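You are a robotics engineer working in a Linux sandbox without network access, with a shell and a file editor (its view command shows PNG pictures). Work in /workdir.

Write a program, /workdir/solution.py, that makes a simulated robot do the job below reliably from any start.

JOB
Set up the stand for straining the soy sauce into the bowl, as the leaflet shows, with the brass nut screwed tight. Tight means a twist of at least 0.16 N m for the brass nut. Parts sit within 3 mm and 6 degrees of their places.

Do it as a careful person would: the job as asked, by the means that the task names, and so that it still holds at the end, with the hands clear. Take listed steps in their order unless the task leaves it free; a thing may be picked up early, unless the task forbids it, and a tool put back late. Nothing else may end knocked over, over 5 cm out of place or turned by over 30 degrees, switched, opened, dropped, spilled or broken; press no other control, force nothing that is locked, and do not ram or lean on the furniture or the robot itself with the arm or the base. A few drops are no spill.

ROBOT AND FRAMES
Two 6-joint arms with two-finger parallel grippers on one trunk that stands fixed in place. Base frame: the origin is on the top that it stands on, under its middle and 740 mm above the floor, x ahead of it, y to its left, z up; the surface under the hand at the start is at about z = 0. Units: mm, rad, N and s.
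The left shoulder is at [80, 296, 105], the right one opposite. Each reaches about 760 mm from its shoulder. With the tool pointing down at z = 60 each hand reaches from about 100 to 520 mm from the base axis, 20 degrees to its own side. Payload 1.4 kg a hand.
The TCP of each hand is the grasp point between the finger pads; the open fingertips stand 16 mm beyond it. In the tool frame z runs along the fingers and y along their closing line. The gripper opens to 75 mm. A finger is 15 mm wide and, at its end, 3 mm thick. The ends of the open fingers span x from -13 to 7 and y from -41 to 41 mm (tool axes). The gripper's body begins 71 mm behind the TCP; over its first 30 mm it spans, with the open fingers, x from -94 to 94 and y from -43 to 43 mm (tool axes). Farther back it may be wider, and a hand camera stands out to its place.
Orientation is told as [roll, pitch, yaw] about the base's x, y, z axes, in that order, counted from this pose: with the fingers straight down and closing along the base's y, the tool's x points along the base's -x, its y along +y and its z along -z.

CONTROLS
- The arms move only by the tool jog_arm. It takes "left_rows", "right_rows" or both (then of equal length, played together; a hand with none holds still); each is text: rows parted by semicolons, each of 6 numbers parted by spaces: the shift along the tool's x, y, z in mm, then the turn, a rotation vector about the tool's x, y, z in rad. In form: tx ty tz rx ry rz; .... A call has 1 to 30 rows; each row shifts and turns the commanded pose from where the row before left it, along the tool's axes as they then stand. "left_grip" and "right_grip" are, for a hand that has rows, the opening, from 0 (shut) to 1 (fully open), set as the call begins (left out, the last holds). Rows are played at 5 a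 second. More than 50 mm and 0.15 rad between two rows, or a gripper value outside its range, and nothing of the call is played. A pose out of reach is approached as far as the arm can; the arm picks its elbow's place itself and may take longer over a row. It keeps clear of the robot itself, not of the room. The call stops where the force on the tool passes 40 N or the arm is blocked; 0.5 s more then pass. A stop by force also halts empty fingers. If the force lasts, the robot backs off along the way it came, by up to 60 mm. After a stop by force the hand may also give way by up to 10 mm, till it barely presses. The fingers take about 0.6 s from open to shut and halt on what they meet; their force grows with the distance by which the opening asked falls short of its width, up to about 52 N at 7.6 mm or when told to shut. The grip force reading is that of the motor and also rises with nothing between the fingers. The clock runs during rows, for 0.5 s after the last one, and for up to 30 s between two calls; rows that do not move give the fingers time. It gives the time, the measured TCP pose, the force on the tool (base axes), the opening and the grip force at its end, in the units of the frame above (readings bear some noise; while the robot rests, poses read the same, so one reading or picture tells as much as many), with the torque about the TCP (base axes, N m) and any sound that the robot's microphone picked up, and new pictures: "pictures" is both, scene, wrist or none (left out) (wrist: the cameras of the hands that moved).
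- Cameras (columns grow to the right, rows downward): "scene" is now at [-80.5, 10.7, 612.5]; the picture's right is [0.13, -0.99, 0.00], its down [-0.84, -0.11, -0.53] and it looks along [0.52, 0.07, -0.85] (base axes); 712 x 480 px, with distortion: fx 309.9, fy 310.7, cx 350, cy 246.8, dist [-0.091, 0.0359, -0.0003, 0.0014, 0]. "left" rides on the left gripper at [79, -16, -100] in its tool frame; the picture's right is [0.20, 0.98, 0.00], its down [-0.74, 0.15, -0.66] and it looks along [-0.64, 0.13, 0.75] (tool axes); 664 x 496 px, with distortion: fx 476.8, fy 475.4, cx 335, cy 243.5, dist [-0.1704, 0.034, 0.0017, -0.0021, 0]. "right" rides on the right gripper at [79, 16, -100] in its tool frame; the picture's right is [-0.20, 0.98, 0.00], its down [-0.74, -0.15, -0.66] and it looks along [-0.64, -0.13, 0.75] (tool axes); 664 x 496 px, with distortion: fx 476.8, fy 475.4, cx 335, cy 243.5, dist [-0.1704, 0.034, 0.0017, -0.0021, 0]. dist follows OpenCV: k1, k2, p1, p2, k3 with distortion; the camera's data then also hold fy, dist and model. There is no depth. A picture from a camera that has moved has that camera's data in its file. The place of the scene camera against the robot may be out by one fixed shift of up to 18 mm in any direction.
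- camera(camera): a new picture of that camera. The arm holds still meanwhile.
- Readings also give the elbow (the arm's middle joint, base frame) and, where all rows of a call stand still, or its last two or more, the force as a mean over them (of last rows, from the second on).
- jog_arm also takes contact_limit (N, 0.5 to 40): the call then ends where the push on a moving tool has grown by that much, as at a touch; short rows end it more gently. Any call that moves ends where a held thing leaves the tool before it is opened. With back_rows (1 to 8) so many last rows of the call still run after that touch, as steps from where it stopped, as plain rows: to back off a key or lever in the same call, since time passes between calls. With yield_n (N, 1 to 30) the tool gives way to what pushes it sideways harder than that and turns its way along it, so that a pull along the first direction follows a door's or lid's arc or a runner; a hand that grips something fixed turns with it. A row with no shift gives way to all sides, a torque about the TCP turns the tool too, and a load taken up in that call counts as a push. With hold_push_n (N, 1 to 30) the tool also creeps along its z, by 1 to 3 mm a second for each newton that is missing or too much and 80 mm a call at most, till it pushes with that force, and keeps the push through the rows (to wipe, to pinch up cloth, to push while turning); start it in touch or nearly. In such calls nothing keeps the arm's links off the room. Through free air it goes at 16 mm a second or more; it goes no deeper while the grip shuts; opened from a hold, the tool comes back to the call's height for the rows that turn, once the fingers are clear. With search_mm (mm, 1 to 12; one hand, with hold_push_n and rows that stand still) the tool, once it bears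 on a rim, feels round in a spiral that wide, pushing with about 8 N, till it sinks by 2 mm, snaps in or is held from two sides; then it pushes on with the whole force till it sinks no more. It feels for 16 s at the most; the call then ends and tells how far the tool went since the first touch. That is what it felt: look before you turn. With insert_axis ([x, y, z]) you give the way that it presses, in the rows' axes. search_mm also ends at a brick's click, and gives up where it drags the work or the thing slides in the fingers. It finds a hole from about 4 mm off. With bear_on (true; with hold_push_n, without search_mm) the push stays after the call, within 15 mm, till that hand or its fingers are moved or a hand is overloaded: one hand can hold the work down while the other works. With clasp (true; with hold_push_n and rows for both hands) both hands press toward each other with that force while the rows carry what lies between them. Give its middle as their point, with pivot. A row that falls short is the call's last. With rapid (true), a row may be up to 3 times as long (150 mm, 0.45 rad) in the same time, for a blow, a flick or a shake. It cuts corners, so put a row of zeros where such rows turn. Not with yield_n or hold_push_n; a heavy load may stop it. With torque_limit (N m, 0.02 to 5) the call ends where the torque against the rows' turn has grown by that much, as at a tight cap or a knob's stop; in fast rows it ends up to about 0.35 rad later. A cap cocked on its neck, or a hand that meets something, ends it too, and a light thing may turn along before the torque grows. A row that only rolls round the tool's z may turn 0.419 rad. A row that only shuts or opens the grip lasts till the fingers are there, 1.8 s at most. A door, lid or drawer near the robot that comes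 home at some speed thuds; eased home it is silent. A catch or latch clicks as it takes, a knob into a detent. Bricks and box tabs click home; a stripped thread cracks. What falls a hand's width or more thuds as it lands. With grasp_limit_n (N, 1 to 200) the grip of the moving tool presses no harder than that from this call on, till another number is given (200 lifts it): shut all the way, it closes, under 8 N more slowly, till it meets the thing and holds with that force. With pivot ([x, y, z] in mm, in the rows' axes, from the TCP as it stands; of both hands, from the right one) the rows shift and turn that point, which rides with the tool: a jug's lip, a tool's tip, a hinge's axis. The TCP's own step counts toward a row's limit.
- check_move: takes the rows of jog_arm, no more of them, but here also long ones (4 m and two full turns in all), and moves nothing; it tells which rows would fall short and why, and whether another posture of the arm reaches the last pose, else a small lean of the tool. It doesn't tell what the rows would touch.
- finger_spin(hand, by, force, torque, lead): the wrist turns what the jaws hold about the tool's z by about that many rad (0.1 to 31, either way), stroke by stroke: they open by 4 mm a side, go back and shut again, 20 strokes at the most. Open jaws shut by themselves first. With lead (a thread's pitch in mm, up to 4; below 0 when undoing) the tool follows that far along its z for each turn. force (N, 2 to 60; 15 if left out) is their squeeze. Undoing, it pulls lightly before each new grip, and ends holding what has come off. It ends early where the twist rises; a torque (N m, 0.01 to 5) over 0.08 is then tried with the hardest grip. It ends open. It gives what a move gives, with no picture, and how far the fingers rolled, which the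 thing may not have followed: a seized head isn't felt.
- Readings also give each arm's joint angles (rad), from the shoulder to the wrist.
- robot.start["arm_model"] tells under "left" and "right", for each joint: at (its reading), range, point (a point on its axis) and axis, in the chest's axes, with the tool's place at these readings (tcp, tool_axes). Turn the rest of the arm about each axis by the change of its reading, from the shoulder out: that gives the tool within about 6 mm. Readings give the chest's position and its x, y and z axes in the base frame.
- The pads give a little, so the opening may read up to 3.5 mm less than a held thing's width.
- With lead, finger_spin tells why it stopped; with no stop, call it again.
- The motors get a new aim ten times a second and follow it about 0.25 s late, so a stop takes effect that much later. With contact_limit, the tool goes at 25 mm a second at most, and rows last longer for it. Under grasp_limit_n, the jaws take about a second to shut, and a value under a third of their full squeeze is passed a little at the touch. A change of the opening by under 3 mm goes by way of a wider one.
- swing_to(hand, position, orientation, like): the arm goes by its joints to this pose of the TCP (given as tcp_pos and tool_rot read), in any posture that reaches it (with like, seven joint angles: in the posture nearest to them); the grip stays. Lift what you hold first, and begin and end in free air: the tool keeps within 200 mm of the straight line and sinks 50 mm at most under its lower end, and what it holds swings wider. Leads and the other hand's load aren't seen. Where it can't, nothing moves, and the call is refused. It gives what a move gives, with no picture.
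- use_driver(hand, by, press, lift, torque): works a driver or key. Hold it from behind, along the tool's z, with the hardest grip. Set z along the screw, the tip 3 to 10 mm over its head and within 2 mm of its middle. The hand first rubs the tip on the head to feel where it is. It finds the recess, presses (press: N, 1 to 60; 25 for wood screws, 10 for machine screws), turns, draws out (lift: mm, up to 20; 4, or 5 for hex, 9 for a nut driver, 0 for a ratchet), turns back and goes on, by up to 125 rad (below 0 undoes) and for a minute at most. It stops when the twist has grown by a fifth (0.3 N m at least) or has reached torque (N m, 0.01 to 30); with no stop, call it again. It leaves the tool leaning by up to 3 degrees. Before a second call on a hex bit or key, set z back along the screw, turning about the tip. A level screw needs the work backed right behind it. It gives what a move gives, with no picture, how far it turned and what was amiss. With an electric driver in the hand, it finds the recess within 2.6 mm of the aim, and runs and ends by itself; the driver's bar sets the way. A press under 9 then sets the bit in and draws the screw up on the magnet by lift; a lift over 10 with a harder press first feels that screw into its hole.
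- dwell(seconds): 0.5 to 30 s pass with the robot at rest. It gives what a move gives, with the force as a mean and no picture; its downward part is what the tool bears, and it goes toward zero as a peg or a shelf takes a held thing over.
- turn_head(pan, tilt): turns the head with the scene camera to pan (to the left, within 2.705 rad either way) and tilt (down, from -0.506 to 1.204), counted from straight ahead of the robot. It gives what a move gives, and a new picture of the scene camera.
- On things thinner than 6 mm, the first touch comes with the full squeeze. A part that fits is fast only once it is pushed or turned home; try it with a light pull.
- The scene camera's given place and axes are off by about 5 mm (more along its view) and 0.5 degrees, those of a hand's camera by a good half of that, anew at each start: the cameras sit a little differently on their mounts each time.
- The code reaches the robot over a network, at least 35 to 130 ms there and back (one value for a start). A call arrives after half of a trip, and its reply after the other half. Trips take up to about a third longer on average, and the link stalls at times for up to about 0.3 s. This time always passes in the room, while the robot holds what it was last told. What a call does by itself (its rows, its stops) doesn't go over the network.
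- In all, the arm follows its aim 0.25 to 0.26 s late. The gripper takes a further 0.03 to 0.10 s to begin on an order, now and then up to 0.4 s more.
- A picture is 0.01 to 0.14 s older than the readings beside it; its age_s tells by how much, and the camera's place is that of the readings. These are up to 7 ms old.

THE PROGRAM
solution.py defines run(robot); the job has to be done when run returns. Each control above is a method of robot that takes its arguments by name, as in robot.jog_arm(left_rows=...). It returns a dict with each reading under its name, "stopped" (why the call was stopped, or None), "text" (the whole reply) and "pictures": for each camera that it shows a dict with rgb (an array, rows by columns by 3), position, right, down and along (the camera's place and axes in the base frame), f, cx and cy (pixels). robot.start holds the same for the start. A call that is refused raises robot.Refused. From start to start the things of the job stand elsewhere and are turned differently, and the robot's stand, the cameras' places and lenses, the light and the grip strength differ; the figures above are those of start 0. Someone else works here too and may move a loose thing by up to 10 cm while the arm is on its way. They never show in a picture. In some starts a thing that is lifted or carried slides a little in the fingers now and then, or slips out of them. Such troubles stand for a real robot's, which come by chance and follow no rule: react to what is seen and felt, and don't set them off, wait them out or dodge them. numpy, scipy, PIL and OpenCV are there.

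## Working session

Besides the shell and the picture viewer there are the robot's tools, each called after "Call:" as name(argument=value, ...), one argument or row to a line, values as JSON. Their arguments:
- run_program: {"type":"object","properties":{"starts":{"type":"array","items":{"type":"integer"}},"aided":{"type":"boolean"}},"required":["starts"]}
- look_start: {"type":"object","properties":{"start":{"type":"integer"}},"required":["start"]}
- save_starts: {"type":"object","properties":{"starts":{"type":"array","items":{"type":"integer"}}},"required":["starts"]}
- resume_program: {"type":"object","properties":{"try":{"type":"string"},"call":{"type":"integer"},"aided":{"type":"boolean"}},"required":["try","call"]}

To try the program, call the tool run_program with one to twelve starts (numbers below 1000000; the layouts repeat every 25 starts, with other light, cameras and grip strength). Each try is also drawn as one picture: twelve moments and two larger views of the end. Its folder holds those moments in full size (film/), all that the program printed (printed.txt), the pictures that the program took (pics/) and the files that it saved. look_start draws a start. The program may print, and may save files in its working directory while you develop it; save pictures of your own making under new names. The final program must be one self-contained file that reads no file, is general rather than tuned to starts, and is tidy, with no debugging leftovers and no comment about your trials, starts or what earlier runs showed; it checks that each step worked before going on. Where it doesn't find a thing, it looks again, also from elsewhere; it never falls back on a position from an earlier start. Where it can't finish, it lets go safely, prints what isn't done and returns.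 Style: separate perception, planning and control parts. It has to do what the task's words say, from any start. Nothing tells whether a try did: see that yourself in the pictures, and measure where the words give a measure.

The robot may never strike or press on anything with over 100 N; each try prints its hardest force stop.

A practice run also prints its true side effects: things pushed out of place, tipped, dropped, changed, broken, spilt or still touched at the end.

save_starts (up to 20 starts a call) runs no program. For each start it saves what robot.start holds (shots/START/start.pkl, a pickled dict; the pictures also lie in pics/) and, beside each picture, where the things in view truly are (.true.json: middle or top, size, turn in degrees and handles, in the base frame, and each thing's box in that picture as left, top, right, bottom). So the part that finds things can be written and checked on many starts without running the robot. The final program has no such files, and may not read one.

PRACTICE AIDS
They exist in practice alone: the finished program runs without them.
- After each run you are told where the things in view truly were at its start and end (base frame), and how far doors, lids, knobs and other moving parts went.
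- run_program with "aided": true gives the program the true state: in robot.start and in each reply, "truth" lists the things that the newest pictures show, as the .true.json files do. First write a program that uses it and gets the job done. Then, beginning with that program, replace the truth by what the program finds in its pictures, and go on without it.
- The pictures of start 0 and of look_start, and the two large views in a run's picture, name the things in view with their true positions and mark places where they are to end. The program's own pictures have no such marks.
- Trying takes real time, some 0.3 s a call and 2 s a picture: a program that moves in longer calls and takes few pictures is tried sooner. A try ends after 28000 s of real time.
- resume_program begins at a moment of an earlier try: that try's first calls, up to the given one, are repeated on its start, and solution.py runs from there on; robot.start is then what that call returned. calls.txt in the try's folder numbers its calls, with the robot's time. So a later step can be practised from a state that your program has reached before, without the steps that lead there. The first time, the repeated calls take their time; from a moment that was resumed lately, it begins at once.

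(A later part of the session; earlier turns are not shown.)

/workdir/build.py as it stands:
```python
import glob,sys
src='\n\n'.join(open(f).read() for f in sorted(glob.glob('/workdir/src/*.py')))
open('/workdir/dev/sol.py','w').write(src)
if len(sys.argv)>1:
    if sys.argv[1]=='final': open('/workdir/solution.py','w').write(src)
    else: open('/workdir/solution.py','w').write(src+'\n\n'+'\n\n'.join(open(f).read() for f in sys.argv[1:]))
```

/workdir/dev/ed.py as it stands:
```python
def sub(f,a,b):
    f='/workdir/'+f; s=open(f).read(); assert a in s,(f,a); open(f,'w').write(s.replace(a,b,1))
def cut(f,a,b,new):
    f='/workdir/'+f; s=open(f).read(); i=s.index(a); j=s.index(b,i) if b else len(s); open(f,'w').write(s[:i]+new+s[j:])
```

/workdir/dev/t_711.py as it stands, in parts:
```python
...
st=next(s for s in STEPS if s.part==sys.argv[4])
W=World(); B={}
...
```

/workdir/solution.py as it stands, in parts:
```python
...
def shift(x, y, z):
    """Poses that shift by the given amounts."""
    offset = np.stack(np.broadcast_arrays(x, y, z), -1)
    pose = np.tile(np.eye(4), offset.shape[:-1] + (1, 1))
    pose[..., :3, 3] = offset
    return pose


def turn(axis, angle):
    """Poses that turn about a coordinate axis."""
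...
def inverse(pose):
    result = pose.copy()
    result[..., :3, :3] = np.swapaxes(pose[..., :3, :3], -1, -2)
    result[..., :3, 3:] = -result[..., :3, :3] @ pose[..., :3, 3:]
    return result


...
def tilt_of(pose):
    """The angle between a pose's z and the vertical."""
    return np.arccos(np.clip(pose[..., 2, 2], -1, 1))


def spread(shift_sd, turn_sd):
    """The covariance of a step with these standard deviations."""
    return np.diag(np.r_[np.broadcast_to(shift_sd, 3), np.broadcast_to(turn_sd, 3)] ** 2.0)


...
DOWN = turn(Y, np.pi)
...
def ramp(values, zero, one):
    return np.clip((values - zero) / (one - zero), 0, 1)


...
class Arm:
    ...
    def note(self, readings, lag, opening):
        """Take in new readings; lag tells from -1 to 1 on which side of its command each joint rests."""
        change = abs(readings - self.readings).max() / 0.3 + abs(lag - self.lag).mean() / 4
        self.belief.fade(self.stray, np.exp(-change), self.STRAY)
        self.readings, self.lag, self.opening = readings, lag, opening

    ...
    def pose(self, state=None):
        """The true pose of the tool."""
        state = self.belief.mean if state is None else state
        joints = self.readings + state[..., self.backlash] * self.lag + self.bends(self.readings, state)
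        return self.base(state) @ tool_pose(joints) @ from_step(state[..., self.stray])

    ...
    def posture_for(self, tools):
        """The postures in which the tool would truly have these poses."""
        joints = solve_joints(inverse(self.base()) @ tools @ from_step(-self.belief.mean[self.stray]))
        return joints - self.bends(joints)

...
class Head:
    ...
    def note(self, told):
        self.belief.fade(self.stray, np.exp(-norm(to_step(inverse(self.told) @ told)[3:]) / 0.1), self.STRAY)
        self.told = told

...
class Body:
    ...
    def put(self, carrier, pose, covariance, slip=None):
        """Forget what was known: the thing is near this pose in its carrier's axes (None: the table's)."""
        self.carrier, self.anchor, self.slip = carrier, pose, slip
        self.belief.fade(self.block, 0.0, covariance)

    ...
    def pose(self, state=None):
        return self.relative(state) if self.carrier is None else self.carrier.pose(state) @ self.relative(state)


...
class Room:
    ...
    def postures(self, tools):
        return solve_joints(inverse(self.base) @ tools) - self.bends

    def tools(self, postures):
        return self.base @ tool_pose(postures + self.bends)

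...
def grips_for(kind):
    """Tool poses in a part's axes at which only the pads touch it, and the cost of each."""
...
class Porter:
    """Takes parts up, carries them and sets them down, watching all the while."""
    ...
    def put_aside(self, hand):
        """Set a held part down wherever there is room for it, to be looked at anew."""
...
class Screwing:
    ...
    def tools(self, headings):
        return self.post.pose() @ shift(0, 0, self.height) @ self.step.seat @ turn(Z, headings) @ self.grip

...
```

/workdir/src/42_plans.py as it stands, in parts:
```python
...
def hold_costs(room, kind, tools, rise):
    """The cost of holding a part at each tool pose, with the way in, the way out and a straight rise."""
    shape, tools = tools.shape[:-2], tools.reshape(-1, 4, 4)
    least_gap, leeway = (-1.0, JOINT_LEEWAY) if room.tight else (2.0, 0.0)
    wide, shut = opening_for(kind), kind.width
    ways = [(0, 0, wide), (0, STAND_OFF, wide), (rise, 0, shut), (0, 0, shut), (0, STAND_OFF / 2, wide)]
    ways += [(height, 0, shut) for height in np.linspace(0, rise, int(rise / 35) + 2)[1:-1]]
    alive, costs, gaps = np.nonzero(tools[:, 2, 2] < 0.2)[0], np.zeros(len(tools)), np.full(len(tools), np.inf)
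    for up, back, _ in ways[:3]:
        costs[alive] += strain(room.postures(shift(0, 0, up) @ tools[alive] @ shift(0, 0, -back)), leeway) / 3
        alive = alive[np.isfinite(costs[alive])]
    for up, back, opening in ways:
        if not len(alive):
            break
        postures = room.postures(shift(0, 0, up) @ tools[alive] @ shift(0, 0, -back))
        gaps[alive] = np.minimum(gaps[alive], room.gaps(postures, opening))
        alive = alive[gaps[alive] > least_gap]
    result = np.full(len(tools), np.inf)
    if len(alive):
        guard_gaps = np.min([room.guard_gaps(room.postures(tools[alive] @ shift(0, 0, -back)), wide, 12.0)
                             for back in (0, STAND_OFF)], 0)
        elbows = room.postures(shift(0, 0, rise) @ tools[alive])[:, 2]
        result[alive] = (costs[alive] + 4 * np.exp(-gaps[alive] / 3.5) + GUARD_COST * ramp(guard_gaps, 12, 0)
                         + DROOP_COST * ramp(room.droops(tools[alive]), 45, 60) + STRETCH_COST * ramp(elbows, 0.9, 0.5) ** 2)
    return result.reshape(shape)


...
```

```bash
cd /workdir; grep -v "  reg\|trim\|opening" runs/041_start711/log.txt | cut -c1-190 | head -220
```

```text
[0 0s] start
[327 0s] restored
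[327 0s] ===== spacer
[328 540s] travel left 2 [0.0, -0.6, 1.45, 0.7, 0.0, 0.0] short [ 7.2  3.4 -6.   3.7  2.3 -1. ]
[330 544s] travel right 4 [0.41, 0.51, 1.46, 0.64, 0.01, 0.05] short [ -1.6 -17.    6.4  -2.3  -0.2   6.8]
[331 544s] SETBACK it is not where it was
[332 550s] travel right 3 [0.86, 0.39, 1.77, 0.67, -0.86, -1.05] short [ 4.6  2.3 -6.8 15.4  3.  -2.6]
[332 550s] aim right [530.1 -99.5   9.9] dir [0.64, 0.34, -0.69] range 278
[333 550s] confirm spacer 0.00 False
[333 550s] note spacer [ 614.9 -119.4    8. ] tilt 0.01
[334 556s] travel left 2 [-0.27, 1.16, 0.64, 0.8, -1.07, -1.24] short [ -6.  -11.8  26.  -20.    4.8  -0.7]
[334 556s] aim left [ 614.9 -119.4    8. ] dir [0.43, -0.48, -0.76] range 277
[335 556s] note spacer [ 613.5 -124.1    7.3] tilt 0.02
[335 556s] confirm spacer 1.37 True
[336 562s] travel left 2 [0.0, -0.6, 1.45, 0.7, 0.0, 0.0] short [-11.3  -5.    2.8  10.7   8.4   0.8]
[338 568s] travel right 3 [0.33, 0.84, 0.92, 0.86, -0.03, 0.08] short [-6.9  6.   6.6  3.4  5.7  1.9]
[340 570s] glide right [ 12.7   2.1 -31.5] err [-0.5  6.3  5.2 15.3 -7.   1.7] F [-8.3, -1.5, 0.1] 41.6
[343 573s] glide right [ 11.3  -0.2 -18.4] err [ 1.8 -2.3  0.3 -4.4 -3.1 -0.7] F [-11.5, -2.7, -1.5] 42.0
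[348 578s] glide right [ 0.  0. 30.] err [ 0.3 -0.  -0.   1.7  2.4 -0.6] F [-12.8, -2.9, -2.3] 23.2
[349 578s] hold spacer True tcp [-7.   0.1 19.4] z [0.49, 0.01, -0.87] | off [ 175.4   63.  -124.1] [22.7  5.9] yaw 268
[350 583s] travel right 3 [0.34, 0.26, 1.0, 1.38, -0.13, 0.33] short [  2.    7.8 -22.3   6.4   0.7   3.9]
[351 583s] hold spacer True tcp [-7.3  0.1 19.5] z [0.49, 0.01, -0.87] | off [-1.2 -1.1 91.4] [5.4 6. ] yaw -0
[353 589s] travel left 2 [-1.04, -0.07, 2.31, -0.62, 0.29, 1.75] short [ 12.4   4.7 -13.7   8.8 -11.6   0.3]
[353 589s] aim left [ 434.5 -187.1  230.6] dir [0.1, -0.99, -0.11] range 275
[354 589s] hold spacer True tcp [-7.3  0.1 19.4] z [0.49, 0.01, -0.87] | off [-2.3 -1.5 91.7] [4.1 0.3] yaw 2
[355 591s] travel left 2 [-0.78, -0.05, 2.3, -0.63, -0.23, 1.8] short [  4.3   4.3  -9.6  -2.5 -11.1  -0.1]
[355 591s] aim left [ 434.5 -187.1  230.6] dir [-0.15, -0.98, -0.11] range 276
[356 591s] hold spacer True tcp [-7.5  0.1 19.3] z [0.49, 0.01, -0.87] | off [-2.4 -1.7 91.8] [-0.2  0.6] yaw 1
[356 591s] LINEUP (0, 0)
[357 594s] swoop err [ 1.3 -0.1  0.2] [ 5.5 -4.4  1. ] bias [ 1.1  5.  -5.9 10.9 -2.6  5.4] f [1.13, 0.86, 0.86, 0.92, 1.51, 0.8]
[359 594s] hold spacer True tcp [-7.6  0.1 19.6] z [0.49, 0.01, -0.87] | off [ 1.3  0.4 88.1] [-3.  -6.7] yaw -1
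[360 598s] swoop err [ 0.4 -0.1 -0.5] [-1.   4.7 -2.7] bias [ 1.3  0.9 -0.5  6.9 -2.4  4.1] f [1.13, 0.88, 0.88, 0.94, 1.51, 0.81]
[362 598s] hold spacer True tcp [-7.4  0.1 19.6] z [0.49, 0.01, -0.87] | off [ 0.3  0.  83.3] [5.  0.9] yaw -2
[363 601s] swoop err [ 0.2  0.1 -0.2] [-1.  -3.6 -0.4] bias [ 1.3  0.9 -0.5  6.9 -2.4  4.1] f [1.13, 0.88, 0.88, 0.94, 1.51, 0.81]
[365 601s] hold spacer True tcp [-7.5  0.1 19.6] z [0.49, 0.01, -0.87] | off [ 0.5  0.5 73. ] [-4.6 -1.1] yaw -0
[366 604s] glide right [ -0.1   0.2 -36.4] err [-0.1 -0.6 -1.  -0.3 -3.  -1.5] F [5.4, 2.8, 3.4] 23.2
[368 604s] hold spacer True tcp [-7.3  0.1 19.5] z [0.49, 0.01, -0.87] | off [ 0.2 -0.2 36.1] [-5.2 -1. ] yaw 1
[369 607s] glide right [  0.2   0.9 -37. ] err [-0.2  0.5  1.   3.4 -7.9  0. ] F [5.7, 1.6, 4.3] 23.2
[371 607s] hold spacer True tcp [-7.4  0.1 19.7] z [0.49, 0.01, -0.87] | off [-0.2  0.4 -0.3] [-12.7  -4.3] yaw 1
[374 611s] glide right [-25.6  -1.   43. ] err [-1.1  1.  -1.1 -0.1 -7.8 -0.7] F [-0.4, -0.6, -4.0] 42.4
[375 611s] SLIP post
[376 611s] seat spacer True [ -0.    1.1  -0.4  15.9 -10.5  38.6]
[376 611s] DONE spacer real 941s
[376 611s] CHECKPOINT spacer 376
[376 611s] ===== upper arm
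[377 617s] travel right 2 [0.0, -0.6, 1.45, 0.7, 0.0, 0.0] short [-2.7 11.3 -4.9 13.3 -2.   4.2]
[379 624s] travel left 3 [-0.08, -0.28, 2.34, 0.49, -0.29, 0.41] short [-0.5  0.9 -1.9  2.7 18.3  5.2]
[381 626s] glide left [ 16.8  -6.5 -24. ] err [-1.1  2.  -1.3 -0.8  1.2  6.9] F [0.2, 0.9, 2.4] 43.7
[383 628s] glide left [ 10.7  -9.3 -15.9] err [-1.4  1.7 -0.9  0.9  2.8  1.9] F [0.6, 2.2, 3.2] 43.7
[387 632s] glide left [ 0.  0. 30.] err [-0.2 -1.4  0.6 -8.8 -1.7 -3. ] F [0.1, 1.7, -3.8] 25.3
[388 632s] hold upper arm True tcp [-3.9 -0.1 29.8] z [0.59, -0.0, -0.8] | off [ -59.8  405.8 -140.4] [7.7 3.8] yaw -611
[388 632s] SETDOWN [354.9  58.9   8. ] tilt 0.00
[390 640s] travel left 3 [-0.88, 0.4, 1.59, 1.18, 0.64, -1.73] short [ 1.4 -2.9  4.7 -9.3  3.1  2.4]
[391 640s] hold upper arm True tcp [-3.7 -0.1 29.8] z [0.6, -0.0, -0.8] | off [ -84.5  243.6 -132.2] [11.   2.5] yaw 795
[392 642s] glide left [  1.4   0.5 -24.2] err [-0.8  1.4 -0.1  5.3  4.8 -2.3] F [0.4, -0.5, 2.2] 25.3
[393 644s] glide left [ 0.8 -1.4 -7.4] err [0.2 1.  1.5 5.7 3.2 0.8] F [-0.4, 0.2, 2.5] 25.3
[396 647s] glide left [-21.2 -21.2  40.1] err [-2.4 -1.1 -1.3 -5.3 -3.2 -3.5] F [-3.5, 7.5, -2.3] 43.4
[398 652s] travel left 2 [0.0, -0.6, 1.45, 0.7, 0.0, 0.0] short [ 4.2  1.3 10.1 -1.9 -3.4 -2. ]
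[400 658s] travel right 2 [0.92, 0.11, 2.12, 0.08, -0.06, 0.12] short [  1.7 -16.8   7.3   0.9   6.6   1. ]
[402 660s] glide right [ 12.5  15.3 -15.6] err [ 1.1  0.3  1.7  3.1 -3.1 -2.4] F [-2.3, -5.5, -0.4] 44.2
[404 662s] glide right [  9.2  10.  -14.5] err [ 1.5  0.   0.1  3.6 -1.  -2.5] F [-3.1, -5.2, -0.1] 44.2
[408 666s] glide right [ 0.  0. 30.] err [ 1.1  1.3 -0.6  1.1  1.3  0. ] F [-0.8, -0.6, -4.7] 25.7
[409 666s] hold upper arm True tcp [-2.  -0.  31.5] z [0.75, 0.01, -0.66] | off [ -83.9  245.4 -133.7] [19.6 14.2] yaw 784
[410 672s] travel right 3 [0.39, -0.03, 1.43, 0.92, -0.27, 0.31] short [ 2.7  5.2  4.7 -5.5 -1.   6. ]
[411 672s] hold upper arm True tcp [-2.1 -0.  31.5] z [0.75, 0.01, -0.66] | off [-0.7 -1.9 77.4] [-4.   4.2] yaw 1
[413 679s] travel left 2 [-0.44, 0.64, 1.89, -1.43, -1.13, 1.83] short [ 0.2 -1.9 -6.1 -8.6 -9.5 -2. ]
[413 679s] aim left [ 434.8 -186.3  230.5] dir [-0.6, -0.78, -0.18] range 275
[414 679s] SLIP funnel
[414 679s] SLIP gauze disc
[414 679s] hold upper arm True tcp [-2.2 -0.1 31.3] z [0.74, 0.02, -0.67] | off [-0.6 -1.5 78.8] [-15.3   4.9] yaw -8
[415 683s] travel left 2 [-1.04, -0.11, 2.13, -0.26, 0.3, 1.8] short [-3.3 -4.1  1.5 11.  12.3  3.1]
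[415 683s] aim left [ 434.8 -186.3  230.5] dir [0.09, -0.97, -0.25] range 274
[416 683s] hold upper arm True tcp [-2.2 -0.1 31.2] z [0.74, 0.01, -0.67] | off [-0.3 -1.6 79.5] [-18.6   0.9] yaw -9
[416 683s] LINEUP (0, 0)
[417 686s] swoop err [-2.2  1.3 -1.3] [9.6 1.7 4.4] bias [ -0.2   9.8 -12.7  16.2   1.2   2.3] f [1.02, 0.77, 1.01, 0.81, 1.37, 0.81]
[418 686s] SLIP post
[419 686s] hold upper arm True tcp [-2.5 -0.1 31.3] z [0.75, 0.01, -0.67] | off [-2.1 -1.  66.4] [  4.3 -17.5] yaw 1
[420 690s] swoop err [ 0.5  0.3 -1.5] [1.  1.5 3.8] bias [  0.8   9.7 -15.6  19.4  -1.6   3.9] f [1.02, 0.77, 0.99, 0.79, 1.35, 0.8]
[421 690s] SLIP post
[422 690s] SLIP post
[422 690s] hold upper arm True tcp [-2.4 -0.1 31.3] z [0.75, 0.01, -0.66] | off [ 0.2  0.9 62.7] [ 0.4 -1. ] yaw 2
[423 693s] swoop err [-0.2 -0.1  1.6] [1.1 0.1 2.9] bias [  1.8   9.4 -11.7  16.6  -4.    5.4] f [1.02, 0.77, 1.0, 0.8, 1.35, 0.79]
[425 693s] hold upper arm True tcp [-2.3 -0.1 31.4] z [0.75, 0.01, -0.66] | off [-0.2 -1.2 65.3] [ 0.3 -5.8] yaw 3
[426 696s] swoop err [-0.1  0.4 -1.1] [-1.8 -0.1 -0.1] bias [  0.4  10.2 -15.1  19.1  -2.3   5.1] f [1.02, 0.77, 1.0, 0.79, 1.35, 0.79]
[427 696s] SLIP post
[428 696s] hold upper arm True tcp [-2.4 -0.1 31.4] z [0.75, 0.01, -0.66] | off [ 0.3 -1.  62.6] [ 0.3 -4.8] yaw -1
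[429 700s] swoop err [1.3 1.5 6.2] [  6.5 -13.9   3.6] bias [  0.4  10.2 -15.1  19.1  -2.3   5.1] f [1.02, 0.77, 1.0, 0.79, 1.35, 0.79]
[430 700s] SLIP post
[431 700s] hold upper arm True tcp [-2.3 -0.1 31.4] z [0.75, 0.01, -0.66] | off [-0.4  0.  59.3] [-23.6 -13.4] yaw 5
[433 708s] WIGGLE 0.8 [  0.3   2.7   0.1 -14.1  21.2  -4.7]
[434 708s] SLIP post
[435 708s] SLIP post
[435 708s] hold upper arm True tcp [-2.4 -0.1 31.4] z [0.75, 0.01, -0.66] | off [ 1.1  3.4 59.7] [2.1 6.9] yaw 1
[437 715s] WIGGLE 2.5 [-0.9 -3.  -0.4  2.6 -8.1 -5.2]
[439 715s] hold upper arm True tcp [-2.4 -0.1 31.4] z [0.75, 0.01, -0.66] | off [ 0.5 -1.2 58.8] [-5.7 -2.1] yaw -4
[439 715s] LINEUP (0, 0)
[440 717s] glide right [-0.5  1.4  9.2] err [-0.2  1.6 -0.4 -0.5  0.   2.2] F [-4.9, -3.2, -6.4] 25.7
[441 719s] swoop err [-0.9  0.3 -0.8] [-3.5  7.3 -2.4] bias [ -1.2   7.6 -11.8  13.7   0.2   2.8] f [1.02, 0.78, 1.01, 0.82, 1.36, 0.8]
[443 719s] hold upper arm True tcp [-2.4 -0.1 31.4] z [0.75, 0.01, -0.66] | off [-0.2 -0.4 67.3] [4.7 1.8] yaw -1
[444 723s] swoop err [0.  0.  2.4] [ 2.4 -9.8 -1.7] bias [ -2.   11.7 -13.7  17.3   2.2   2.3] f [1.02, 0.77, 1.0, 0.81, 1.36, 0.8]
[446 723s] hold upper arm True tcp [-2.3 -0.1 31.4] z [0.75, 0.01, -0.66] | off [-0.2 -0.4 66.3] [-9.3 -3.3] yaw -3
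[447 726s] swoop err [3.2 1.3 5.5] [  7.2 -17.7   1.9] bias [ -2.   11.7 -13.7  17.3   2.2   2.3] f [1.02, 0.77, 1.0, 0.81, 1.36, 0.8]
[449 726s] SLIP post
[449 726s] hold upper arm True tcp [-2.4 -0.1 31.4] z [0.75, 0.01, -0.66] | off [ 1.4  0.2 58.6] [-27.7  -9. ] yaw -1
[451 734s] WIGGLE 0.8 [ 0.7 -0.5  0.1 -8.7 18.2 -3.6]
[453 734s] SLIP post
[453 734s] hold upper arm True tcp [-2.3 -0.1 31.4] z [0.75, 0.01, -0.66] | off [ 3.   0.8 58.7] [-3.4  2.3] yaw -4
[455 741s] WIGGLE 2.5 [-1.3 -0.5 -0.4  2.9 -3.  -1.5]
[457 741s] hold upper arm True tcp [-2.4 -0.1 31.4] z [0.75, 0.01, -0.66] | off [ 2.4 -1.  58.3] [-7.9 -4.6] yaw -4
[457 741s] LINEUP (1.5, 0)
[458 743s] glide right [-2.3  1.3  9.6] err [-0.3  1.5  0.2 -5.5 -1.9 -0.6] F [-4.8, -3.1, -6.1] 25.7
[459 746s] swoop err [ 1.1  1.4 -1.3] [-2.8  7.5 -0.2] bias [-3.3  4.6 -7.2 13.5  3.1  0.9] f [1.02, 0.8, 1.04, 0.83, 1.36, 0.81]
[460 746s] SLIP post
[461 746s] SLIP post
[461 746s] hold upper arm True tcp [-2.4 -0.1 31.4] z [0.75, 0.01, -0.66] | off [ 2.6  2.7 67.3] [4.7 6.3] yaw -2
[462 749s] swoop err [ 0.3  0.4 -0.9] [ 0.1 -3.7 -3.1] bias [ -4.7   6.4 -12.5  18.8   6.1  -0.9] f [1.02, 0.8, 1.02, 0.81, 1.37, 0.81]
[464 749s] hold upper arm True tcp [-2.4 -0.1 31.4] z [0.75, 0.01, -0.66] | off [ 2.  -1.  62.6] [-2.8 -5.2] yaw -3
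[465 752s] swoop err [-0.3  0.5 -0.6] [ 0.8 -2.4  2.7] bias [ -5.6   8.9 -17.3  22.8   5.6  -0.3] f [1.02, 0.79, 1.01, 0.8, 1.37, 0.81]
[467 752s] hold upper arm True tcp [-2.3 -0.1 31.4] z [0.75, 0.01, -0.66] | off [ 1.1  0.2 63.3] [-2.4 -2.5] yaw 5
[468 756s] swoop err [1.9 0.5 5. ] [  2.2 -10.    3.1] bias [ -5.6   8.9 -17.3  22.8   5.6  -0.3] f [1.02, 0.79, 1.01, 0.8, 1.37, 0.81]
[470 756s] SLIP post
[470 756s] hold upper arm True tcp [-2.3 -0.1 31.4] z [0.75, 0.01, -0.66] | off [ 2.2 -0.1 58.3] [-18.8  -4.2] yaw 1
[472 763s] WIGGLE 0.8 [-1.4  0.7  0.1 -1.4 15.8  0.9]
[474 763s] SLIP post
[474 763s] hold upper arm True tcp [-2.3 -0.1 31.4] z [0.75, 0.01, -0.66] | off [ 1.3  0.4 58.5] [ 1.7 -2. ] yaw 3
[476 770s] WIGGLE 2.5 [-1.7 -0.5 -0.2 -8.8  0.6  1. ]
[478 770s] hold upper arm True tcp [-2.3 -0.1 31.4] z [0.75, 0.01, -0.66] | off [-0.5 -0.5 58.3] [1.8 5.1] yaw 4
[478 770s] LINEUP (-1.5, 0)
[479 772s] glide right [0.3 0.6 9.7] err [ 0.1 -1.5  1.2 -4.3  1.7  0.3] F [-4.4, -2.7, -6.6] 25.7
[480 775s] swoop err [-0.2  0.4 -0.2] [-1.6  8.4 -0.7] bias [ -5.9   4.2 -10.1  15.6   5.4  -2. ] f [1.02, 0.81, 1.04, 0.84, 1.37, 0.81]
[482 775s] hold upper arm True tcp [-2.4 -0.1 31.4] z [0.75, 0.01, -0.66] | off [-1.2 -0.3 68. ] [6.2 0.4] yaw -1
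[483 778s] swoop err [-1.  -0.7  3.4] [ 3.4 -6.3  3.8] bias [-4.5  8.9 -9.  15.1  2.7  0.5] f [1.02, 0.8, 1.04, 0.84, 1.36, 0.81]
[485 778s] hold upper arm True tcp [-2.4 -0.1 31.4] z [0.75, 0.01, -0.66] | off [-2.4 -0.5 67.4] [-7.8 -4.3] yaw 3
[486 782s] swoop err [ 0.8 -0.3  0.1] [-1.5 -0.5 -2.9] bias [-4.2  7.3 -7.3 15.   4.4  0. ] f [1.02, 0.8, 1.05, 0.84, 1.36, 0.81]
[488 782s] hold upper arm True tcp [-2.4 -0.1 31.6] z [0.75, 0.01, -0.66] | off [-0.6 -0.6 62.9] [0.  0.4] yaw -3
[489 785s] swoop err [-0.8  1.   0.3] [ 1.4 -0.8  4.8] bias [-5.4  9.1 -8.9 16.   2.8  0.8] f [1.02, 0.8, 1.05, 0.84, 1.36, 0.81]
[491 785s] hold upper arm True tcp [-2.3 -0.1 31.4] z [0.75, 0.01, -0.66] | off [-2.5  0.6 64.9] [-0.5 -2.2] yaw 5
[492 789s] swoop err [2.1 0.  4.8] [  7.4 -15.8   1.6] bias [-5.4  9.1 -8.9 16.   2.8  0.8] f [1.02, 0.8, 1.05, 0.84, 1.36, 0.81]
[494 789s] SLIP post
[494 789s] hold upper arm True tcp [-2.2 -0.1 31.4] z [0.75, 0.01, -0.66] | off [-1.3  0.4 58.3] [-26.1  -5.8] yaw 0
[496 796s] WIGGLE 0.8 [ 4.8 -0.8  0.  -4.7 18.3 -5.4]
[498 796s] SLIP post
[498 796s] hold upper arm True tcp [-2.3 -0.1 31.4] z [0.75, 0.01, -0.66] | off [ 4.3  0.4 58.5] [-2.8  2.5] yaw -6
[500 803s] WIGGLE 2.5 [-2.3 -2.4 -0.1  2.1 -1.2  2.3]
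[502 803s] hold upper arm True tcp [-2.3 -0.1 31.4] z [0.75, 0.01, -0.66] | off [ 1.9 -1.3 58.5] [-5.9  0.3] yaw -2
[502 803s] LINEUP (0, 1.5)
[503 805s] glide right [-1.9  1.4  9.5] err [ 0.9 -0.3 -0.3  0.9  4.3 -4.8] F [-3.7, -3.0, -6.0] 25.7
[504 808s] swoop err [ 1.9 -2.3 -2.4] [-3.7  6.  -4.5] bias [-0.8  5.2 -9.2 16.9  2.1  2.3] f [1.02, 0.82, 1.04, 0.84, 1.36, 0.8]
[506 808s] hold upper arm True tcp [-2.4 -0.1 31.4] z [0.75, 0.01, -0.66] | off [ 2.7 -1.1 65.6] [4.1 1.4] yaw -5
[507 811s] swoop err [-1.   1.3  1.2] [ 1.9 -2.3  4.4] bias [-2.9  7.3 -9.3 17.   1.4  2.3] f [1.02, 0.81, 1.04, 0.84, 1.36, 0.8]
[508 811s] SLIP post
[509 811s] SLIP post
[509 811s] hold upper arm True tcp [-2.2 -0.1 31.4] z [0.75, 0.01, -0.66] | off [-1.6  3.7 65.3] [-1.7  1.7] yaw 4
[510 814s] swoop err [ 1.6 -1.1  0.3] [ 1.6  1.5 -1.9] bias [ 0.7  4.4 -5.6 16.3 -1.2  3.1] f [1.02, 0.82, 1.05, 0.84, 1.36, 0.8]
[512 814s] hold upper arm True tcp [-2.2 -0.1 31.4] z [0.75, 0.01, -0.66] | off [ 1.7 -0.7 63.9] [ 1.6 -6.4] yaw -3
[513 818s] swoop err [ 0.1  0.2 -1. ] [-0.6  0.4 -1.5] bias [ 0.1  4.5 -8.1 18.3 -0.   2.1] f [1.02, 0.82, 1.05, 0.83, 1.36, 0.8]
[514 818s] SLIP post
[515 818s] SLIP post
[515 818s] hold upper arm True tcp [-2.3 -0.1 31.4] z [0.75, 0.01, -0.66] | off [ 0.2  2.2 63.2] [-1.1  3.1] yaw -0
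[516 822s] swoop err [2.3 1.7 5.5] [  6.1 -18.8   2.1] bias [ 0.1  4.5 -8.1 18.3 -0.   2.1] f [1.02, 0.82, 1.05, 0.83, 1.36, 0.8]
[517 822s] SLIP post
[518 822s] hold upper arm True tcp [-2.3 -0.1 31.4] z [0.75, 0.01, -0.66] | off [ 0.8  0.3 58.3] [-26.7 -19.5] yaw 2
[520 829s] WIGGLE 0.8 [ -0.3   2.6  -0.2 -18.5  22.4   6.6]
[521 829s] SLIP post
[522 829s] SLIP post
[522 829s] hold upper arm True tcp [-2.4 -0.1 31.4] z [0.75, 0.01, -0.66] | off [ 1.6  3.2 58.6] [0.  3.7] yaw 8
[524 836s] WIGGLE 2.5 [-2.  -1.1 -0.2 -0.7 -7.  -3.8]
[525 836s] SLIP post
[526 836s] SLIP post
[526 836s] hold upper arm True tcp [-2.4 -0.1 31.4] z [0.75, 0.01, -0.66] | off [ 0.1  2.6 58.7] [-8.4  6.5] yaw 4
[526 836s] LINEUP (0, -1.5)
[527 838s] glide right [ 0.  -2.6  9.4] err [-0.3  1.2  1.2 -1.7 -1.  -1.9] F [-3.8, -0.9, -5.7] 25.7
[528 841s] swoop err [-0.7  0.9 -1.6] [-4.8  4.6  1.3] bias [-2.8  3.  -8.8 17.2  2.5  1.7] f [1.02, 0.82, 1.04, 0.84, 1.36, 0.81]
[530 841s] hold upper arm True tcp [-2.4 -0.1 31.4] z [0.75, 0.01, -0.67] | off [-0.3 -1.  66.7] [2.2 1.7] yaw 1
[531 844s] swoop err [-0.1  0.8  2. ] [ 1.4 -4.6 -0.7] bias [-4.6  3.5 -6.2 16.5  4.2  0.4] f [1.02, 0.82, 1.05, 0.84, 1.37, 0.81]
[533 844s] hold upper arm True tcp [-2.3 -0.1 31.4] z [0.75, 0.01, -0.66] | off [-0.3 -0.9 65.9] [-3.9 -2.2] yaw -1
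[534 848s] swoop err [2.  0.9 5.2] [  7.4 -17.3   6.4] bias [-4.6  3.5 -6.2 16.5  4.2  0.4] f [1.02, 0.82, 1.05, 0.84, 1.37, 0.81]
[536 848s] SLIP post
[536 848s] hold upper arm True tcp [-2.2 -0.1 31.4] z [0.75, 0.01, -0.66] | off [ 0.1 -0.6 58.5] [-25.7  -8.9] yaw 7
[538 855s] WIGGLE 0.8 [ 0.6  1.7  0.  -9.5 19.3 -4.4]
[540 855s] SLIP post
[540 855s] hold upper arm True tcp [-2.3 -0.1 31.4] z [0.75, 0.01, -0.66] | off [ 1.7  0.3 58.5] [-1.3  0.8] yaw 1
[542 862s] WIGGLE 2.5 [-1.  -2.1 -0.4 -0.3  1.  -3.8]
[544 862s] hold upper arm True tcp [-2.2 -0.1 31.4] z [0.75, 0.01, -0.66] | off [ 0.  -0.9 58. ] [-0.5  1.7] yaw -0
[544 862s] SETBACK it would not go onto its seat
[546 864s] hold upper arm True tcp [-2.2 -0.1 31.5] z [0.75, 0.01, -0.66] | off [-0.2 -1.  58.1] [0.5 1.6] yaw 2
[547 866s] glide right [ 0.  0. 16.] err [-0.6  0.3  1.4  0.8 -2.2  1.4] F [-6.2, -1.4, -5.5] 25.7
[548 866s] SLIP post
[548 866s] hold upper arm True tcp [-2.2 -0.1 31.5] z [0.75, 0.01, -0.66] | off [ 1.7 -5.2 75.7] [  8.9 -16.8] yaw 7
[549 868s] travel right 2 [0.46, -0.01, 1.41, 0.94, -0.35, 0.32] short [ 2.3 -1.   1.8 -1.5 -2.   0.7]
[550 868s] hold upper arm True tcp [-2.2 -0.1 31.5] z [0.75, 0.01, -0.66] | off [ 0.3 -0.6 73.9] [1.7 0.3] yaw -0
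[552 873s] travel left 3 [-0.43, 0.62, 1.91, -1.45, -1.14, 1.82] short [-1.3  2.7 -7.3 -4.2  0.1 -5.7]
[552 873s] aim left [ 432.7 -179.   231.9] dir [-0.61, -0.77, -0.18] range 275
[553 873s] SLIP post
[553 873s] hold upper arm True tcp [-2.1 -0.1 31.3] z [0.74, 0.01, -0.67] | off [-2.9  8.2 74.7] [-16.   38.1] yaw 2
[554 877s] travel left 2 [-1.03, -0.11, 2.34, -0.61, 0.29, 1.75] short [-1.9 -1.4  8.6 -7.2  3.6  7.5]
[554 877s] aim left [ 432.7 -179.   231.9] dir [0.1, -0.99, -0.1] range 275
[555 877s] hold upper arm True tcp [-2.3 -0.1 31.1] z [0.74, 0.01, -0.67] | off [-2.3  9.3 74.7] [-18.1  36.9] yaw 1
[555 877s] LINEUP (0, 0)
[556 880s] swoop err [-0.3  1.4 -1. ] [-3.1  5.6  2.9] bias [-5.5  2.6 -2.8 13.   3.4  0.4] f [1.12, 0.93, 1.08, 0.87, 1.41, 0.83]
[558 880s] hold upper arm True tcp [-2.4 -0.1 31.3] z [0.75, 0.01, -0.67] | off [-0.6  1.1 67.4] [8.8 5.3] yaw 2
[559 883s] swoop err [-0.1 -0.7  0.2] [ 1.1 -3.7 -0.4] bias [-4.7  5.7 -6.6 16.3  3.1  1. ] f [1.11, 0.9, 1.06, 0.86, 1.41, 0.83]
[561 883s] hold upper arm True tcp [-2.4 -0.1 31.4] z [0.75, 0.01, -0.67] | off [-0.  -0.5 64.3] [-4.9 -2.8] yaw -2
[562 887s] swoop err [-0.3 -0.4 -1.1] [ 0.7 -2.6  1.9] bias [-4.7  5.7 -6.6 16.3  3.1  1. ] f [1.11, 0.9, 1.06, 0.86, 1.41, 0.83]
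[564 887s] hold upper arm True tcp [-2.3 -0.1 31.4] z [0.75, 0.01, -0.66] | off [-0.8  0.8 52.3] [-3.8  0.8] yaw 1
[565 890s] glide right [  1.1  -0.9 -26.1] err [ 0.3 -0.5 -0.7 -0.5  1.6 -0.1] F [3.9, 2.9, 3.5] 25.7
[566 890s] SLIP post
[566 890s] SLIP spacer
[567 890s] SLIP post
[567 890s] hold upper arm True tcp [-2.2 -0.1 31.4] z [0.75, 0.01, -0.66] | off [-0.1 -0.6 25.6] [ 0.3 -1.6] yaw -3
[568 893s] glide right [  0.3   0.6 -26.6] err [ 0.2 -0.2  1.3  3.3 -1.9  2.7] F [3.7, 1.9, 3.6] 25.7
[569 893s] SLIP post
[570 893s] SLIP post
[570 893s] hold upper arm True tcp [-2.2 -0.1 31.4] z [0.75, 0.01, -0.66] | off [ 0.2 -0.6  0.1] [-2.9 -3.4] yaw -0
[573 897s] glide right [-37.7  -0.6  32.8] err [ -0.    1.2   2.5   0.3 -16.    3.7] F [0.2, -2.2, -4.0] 43.7
[575 897s] seat upper arm True [ 0.1 -0.2  0.2 -2.  -6.2 -1.7]
[575 897s] DONE upper arm real 1581s
[575 897s] CHECKPOINT upper 575
[576 903s] travel left 2 [0.0, -0.6, 1.45, 0.7, 0.0, 0.0] short [ 10.5   4.1  -1.8   0.  -10.3  -6.3]
[577 906s] travel right 2 [0.0, -0.6, 1.45, 0.7, 0.0, 0.0] short [-12.2  13.2  -8.3  10.2  11.5  -1. ]
```

```bash
cd /workdir; python3 build.py final; python3 -m pyflakes solution.py 2>&1 | head; awk 'length>124{print FILENAME": "FNR": "length}' solution.py | head -20; cd dev; cat > t_aside.py <<'EOF'
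import sys; sys.argv=['x','040_start702','614','nut','cup'] if 0 else sys.argv
from t_711 import *
part=B[st.part]; arm=W.arms['right']
class H: pass
class Rg:
    def park(s,h): pass
    def other(s,h): return None
class Sc: rig=Rg(); world=W; things=B
P=Porter(Sc()); got=[]
P.set_down=lambda h,p: got.append(p)
h=H(); h.arm=arm
grips,_=grips_for(part.kind); g=grips[np.argmin(abs(grips[:,2,2]))]
seat=B[st.host].pose()@st.seat
tool=shift(300,-100,200)@turn(Y,-np.pi/2)@DOWN
arm.note(arm.posture_for(tool),np.zeros(6),58); part.put(arm,inverse(g),spread(1,.01)); arm.load=part
for anyhow in (False,True):
    t0=time.time(); got.clear(); P.put_aside(h,anyhow); print(anyhow,[(p[:3,3].round(),round(tilt_of(p),2)) for p in got],time.time()-t0)
EOF
grep "reg (61[0-9]" ../runs/040_start702/log.txt | head -3 | cut -c1-100; timeout 300 python3 t_aside.py 040_start702 613 nut cup 2>&1 | tail -5
```

```text
python3.13: No module named pyflakes
solution.py: 1417: 125
solution.py: 1693: 125
solution.py: 2231: 126
[612 1088s]   reg (612, 'left') [ 0.8  0.1  0.5  0.4 -0.   0.5] 0.4s nut:0.69 upper a:0.88 
[614 1090s]   reg (614, 'left') [-0.  -0.1 -0.2 -0.1 -0.  -0.1] 0.3s nut:0.64 upper a:0.72 
[614 1090s]   reg (614, 'left') [-0.  -0.2  0.2  0.  -0.1  0.1] 0.0s nut:0.62 
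    from t_711 import *
  File "/workdir/dev/t_711.py", line 3, in <module>
    r=[r for r in R if r['k']=='reg' and r['pic'][0]==int(sys.argv[2])][-1]; c=pickle.load(open(run+f'/ck_{sys.argv[3]}.pkl','rb'))
      ~~~~~~~~~~~~~~~~~~~~~~~~~~~~~~~~~~~~~~~~~~~~~~~~~~~~~~~~~~~~~~~~~^^^^
IndexError: list index out of range
```

```bash
cd /workdir/dev; timeout 300 python3 t_aside.py 040_start702 614 nut cup 2>&1 | tail -5; cd ..; sed -n '1417p;1693p;2231p' solution.py; awk 'length>120{n++} END{print n}' solution.py; diff dev/final_034.py solution.py | grep -c '^[<>]'; grep -n "RANDOM =" solution.py
```

```text
False [] 0.13506603240966797
True [(array([ 344., -168.,   93.]), np.float64(1.57))] 0.17338871955871582
    borrowed = max([other.hides(pose, beyond).mean() for other, pose in blockers if kind.colour in other.colours], default=0)
                         + DROOP_COST * ramp(room.droops(tools[alive]), 45, 60) + STRETCH_COST * ramp(elbows, 0.9, 0.5) ** 2)
        sightings = {other: sight(self.world, view, rival, spot, reach, doubtful.values()) for other, rival in rivals.items()}
15
194
31:RANDOM = np.random.default_rng(0)
```

```bash
cd /workdir; python3 - <<'EOF'
import sys; sys.path.insert(0,'dev')
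from ed import *
sub('src/42_plans.py','''        elbows = room.postures(shift(0, 0, rise) @ tools[alive])[:, 2]
''','''        stretch = ramp(room.postures(shift(0, 0, rise) @ tools[alive])[:, 2], 0.9, 0.5)
''')
sub('src/42_plans.py','STRETCH_COST * ramp(elbows, 0.9, 0.5) ** 2)','STRETCH_COST * stretch ** 2)')
EOF
python3 build.py final; cp solution.py dev/final_042.py; rm -rf /tmp/src_042; cp -r src /tmp/src_042; cd dev; timeout 100 python3 t_206.py 040_start711 335 gauze spacer; cd ..; grep -n -i "debug\|TODO\|pickle\|open(\|start [0-9]\|trial" solution.py; diff dev/final_034.py solution.py | grep '^>' | cut -c1-150 | head -150
```

```text
324 {'left': 0, 'right': 0}
right 10.68256542892444 [ 0.49  0.13 -0.86] [ 0.32  0.98  0.85  0.78 -0.02  0.07] 1 0.17446398735046387
right 10.68256542892444 [ 0.49  0.13 -0.86] [ 0.32  0.98  0.85  0.78 -0.02  0.07] 1 0.13074755668640137
1140:    def is_open(self, spots, skip=()):
1355:    marks = np.max(marks, 0) * (world.is_open(TABLE_GRID, skip) & (world.table_depth > 0) if kind.width else 1)
1792:    free = (world.is_open(TABLE_GRID, [part]) & (world.table_depth > 20)).reshape(TABLE_SHAPE) & (heights < BASE_HEIGHT)
>     shaft: float = 0.0            # the length along which it looks the same, so that a slide hardly shows
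>     def bottom(self, pose):
>         return apply(pose, self.solid.vertices)[:, 2].min()
> 
>     def grounded(self, pose):
>         """A pose shifted so that the centre is over the origin and the lowest point on the ground."""
>         x, y, _ = self.centre(pose)
>         return shift(-x, -y, -self.bottom(pose)) @ pose
> 
>             groups.append(headings @ self.grounded(rest))
>     SQUARE, leaned(0, 87.5), 14.0, across(range(105, 176, 14)), 0.12, (0, 0, 85), stands=False, shaft=103.0)
> JOINT_LEEWAY = np.array([0.1, 0.1, 0.04, 0.03, 0.1, 0.1])   # kept in reserve, since no part is held quite as planned
> ROUTE_GAP, ARM_MARGIN, GUARD_MARGIN, DOUBT_MARGIN = 18.0, 8.0, 10.0, 8.0
>     def __init__(self, world, arm, skip=(), alone=False, ahead=(), tight=False):
>         """Some things may be skipped; the other arm may count as parked, or as going on to more poses of its tool.
> 
>         Where it is tight, as for a part that is held already, the reserves of room and of reach may be used up.
>         """
>         self.arm, self.base, self.bends, self.tight = arm, arm.base(), arm.bends(arm.posture), tight
>         self.obstacles += [Obstacle.of_solid(body.solid, body.pose(), 0 if body.trusted or tight else DOUBT_MARGIN)
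>                            for body in world.bodies if body not in skip and body.carrier not in world.arms.values()]
> SPARE_RISE = 8.0                                                # how much more a part rises than frees it
> REGRASP_COST, GUARD_COST, DROOP_COST, STRETCH_COST, FAILURE_COST = 20.0, 24.0, 10.0, 12.0, 8.0
> def hold_costs(room, kind, tools, rise):
>     """The cost of holding a part at each tool pose, with the way in, the way out and a straight rise."""
>     least_gap, leeway = (-1.0, JOINT_LEEWAY) if room.tight else (2.0, 0.0)
>         stretch = ramp(room.postures(shift(0, 0, rise) @ tools[alive])[:, 2], 0.9, 0.5)
>                          + DROOP_COST * ramp(room.droops(tools[alive]), 45, 60) + STRETCH_COST * stretch ** 2)
>         self.rooms = {(side, tight): Room(world, arm, [part], alone=True, tight=tight)
>                       for side, arm in world.arms.items() for tight in (False, True)}
>     def costs_at(self, side, stop, grips, tight=False):
>         return hold_costs(self.rooms[side, tight], self.kind, tools, stop.rise) + FAILURE_COST * likeness
>     def best_pick(self, stop, tight=False):
>                 costs = self.costs_at(side, stop, self.grips[useful], tight) + (onward + self.grip_costs)[useful, None]
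>         """The side and the tool pose with which to take the part where it lies, if need be with no room to spare."""
>         for tight in (False, True):
>             cost, side, tool = self.best_pick(here, tight)
>             if cost >= REGRASP_COST:
>                 possible = {each: np.isfinite(self.costs_at(each, here, self.grips, tight)).any(1) for each in SIDES}
>                 if not np.any(list(possible.values())):
>                     continue
>                 while cost >= (np.inf if self.stops[1:] else REGRASP_COST) and self.widen(possible):
>                     cost, side, tool = self.best_pick(here, tight)
>             if np.isfinite(cost):
>                 return side, tool
>         raise Setback("no way was found to take it up")
>                 costs = self.costs_at(side, stop, grip, tight=True)[0]
>     return heights[room.gaps_of(clouds, np.zeros(clouds.shape[1]), 8.0) > 6].min(initial=heights[-1]) + SPARE_RISE
> def spare_poses(world, part, last_resort=()):
>     """Batches of poses in which a part could be set down: the usual way, its other safe ways, then any given ones."""
>     groups = [*part.kind.resting_poses[not part.kind.stands:], *last_resort]
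>     for group, first in itertools.product(groups, range(0, len(places), 4)):
> def narrowest(kind):
>     """The least that jaws read when shut on a part."""
>     return max(kind.width - 4.5, EMPTY)
> 
> 
> def slid_poses(arm, part, left_at):
>     """Poses in the fingers to which a part may have swung or sunk, slid along its shaft, or stayed behind."""
>     return np.concatenate([products(shift(*np.outer(downward, (0, 10, 20))), SWINGS, part.relative()),
>                            part.relative() @ shift(0, 0, np.arange(-part.kind.shaft, part.kind.shaft, 10)),
>                            products(inverse(arm.pose()), left_at)])
>         if not narrowest(part.kind) < hand.arm.opening < part.kind.width + 4:
>     def has_lost(self, hand):
>         """Whether the jaws have shut on nothing, or on the post down which their part has slipped."""
>         arm, post = hand.arm, self.things["post"]
>         on_post = arm.load is not post and norm((inverse(post.pose()) @ arm.pose())[:2, 3]) < 25
>         return arm.opening < (narrowest(arm.load.kind) if on_post else EMPTY)
> 
>     def measure_hold(self, hand, cameras, left_at=()):
>         if self.has_lost(hand):
>                 convincing = 0.8 if part.kind.shaft and side == hand.side else 0.55
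>                 if verdict[part] < convincing and self.world.relocate(
>                         view, part, slid_poses(hand.arm, part, left_at), part.slip, max(0.6, verdict[part] + 0.12)):
>     def lift(self, hand, rise):
>         """Raise a held part straight up, and further if it has sunk in the fingers and is not yet free.
> 
>         Returns False where the pictures don't bear out its hold.
>         """
>         part = hand.arm.load
>         goal = part.kind.bottom(part.pose()) + rise
>         for _ in range(3):
>             before = part.pose()
>             hand.glide(shift(0, 0, rise) @ hand.arm.pose())
>             held = self.measure_hold(hand, [hand.side], before)
>             rise = min(goal - part.kind.bottom(part.pose()), clearing_height(self.world, part))
>             if rise <= SPARE_RISE:
>                 return held
>         raise Setback("it does not come free")
>             if not self.lift(hand, rise):
>                 raise Setback("it has moved too far in the fingers")
>     def put_aside(self, hand, anyhow):
>         """Set a held part down, to be looked at anew; it stays in the hand where there is no room for that.
> 
>         Anyhow: if need be just as it hangs, or as it would hang from upright fingers.
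>         """
>         room = Room(self.world, hand.arm, [part], alone=True, tight=True)
>         hanging = [ROUND @ part.kind.grounded(pose) for pose in (part.pose(), DOWN @ part.relative())] * anyhow
>         for batch in spare_poses(self.world, part, hanging):
>             costs = hold_costs(room, part.kind, poses @ inverse(part.relative()), LIFT)
>         if not self.porter.measure_hold(self.hand, self.cameras):
>             raise Setback("it has moved too far in the fingers")
>         held = self.porter.measure_hold(self.hand, self.cameras)
>         if not held:
>             self.watch()
>         if not arm.posture_for(self.tool_at(self.step.travel + HOVER))[2] > (JOINT_REACH_LOW - JOINT_LEEWAY)[2]:
>             raise Setback("with this hold the arm would be at full stretch")
> TRIES = 10
>     def sits(self, step, heading=0.085):
>                 and norm(error[3:5]) < 0.05 and abs(error[5]) < heading)
>         if not (support >= SEEN and oriented and self.sits(step, heading=np.inf)):
>             self.scout.lose(step.part)
>         unlike, before, least = [], part.pose(), 0.55 if step.kind.handle else 0.65
>             part.trusted = (self.world.relocate(view, part, candidates, carried(about, spread(3, 0.07)), least)
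>     def recover(self, step, regrasp, anyhow):
>         if self.porter.has_lost(hand):
>         held, rise = self.porter.measure_hold(hand, [hand.side]), clearing_height(self.world, part)
>         if np.isfinite(hand.arm.posture_for(shift(0, 0, rise) @ hand.arm.pose())).all():
>             held = self.porter.lift(hand, rise)
>             self.porter.put_aside(hand, anyhow)
>                 self.recover(step, regrasp=attempt % 2 == 0, anyhow=attempt >= 4)
>                 self.recover(step, regrasp=True, anyhow=True)
```

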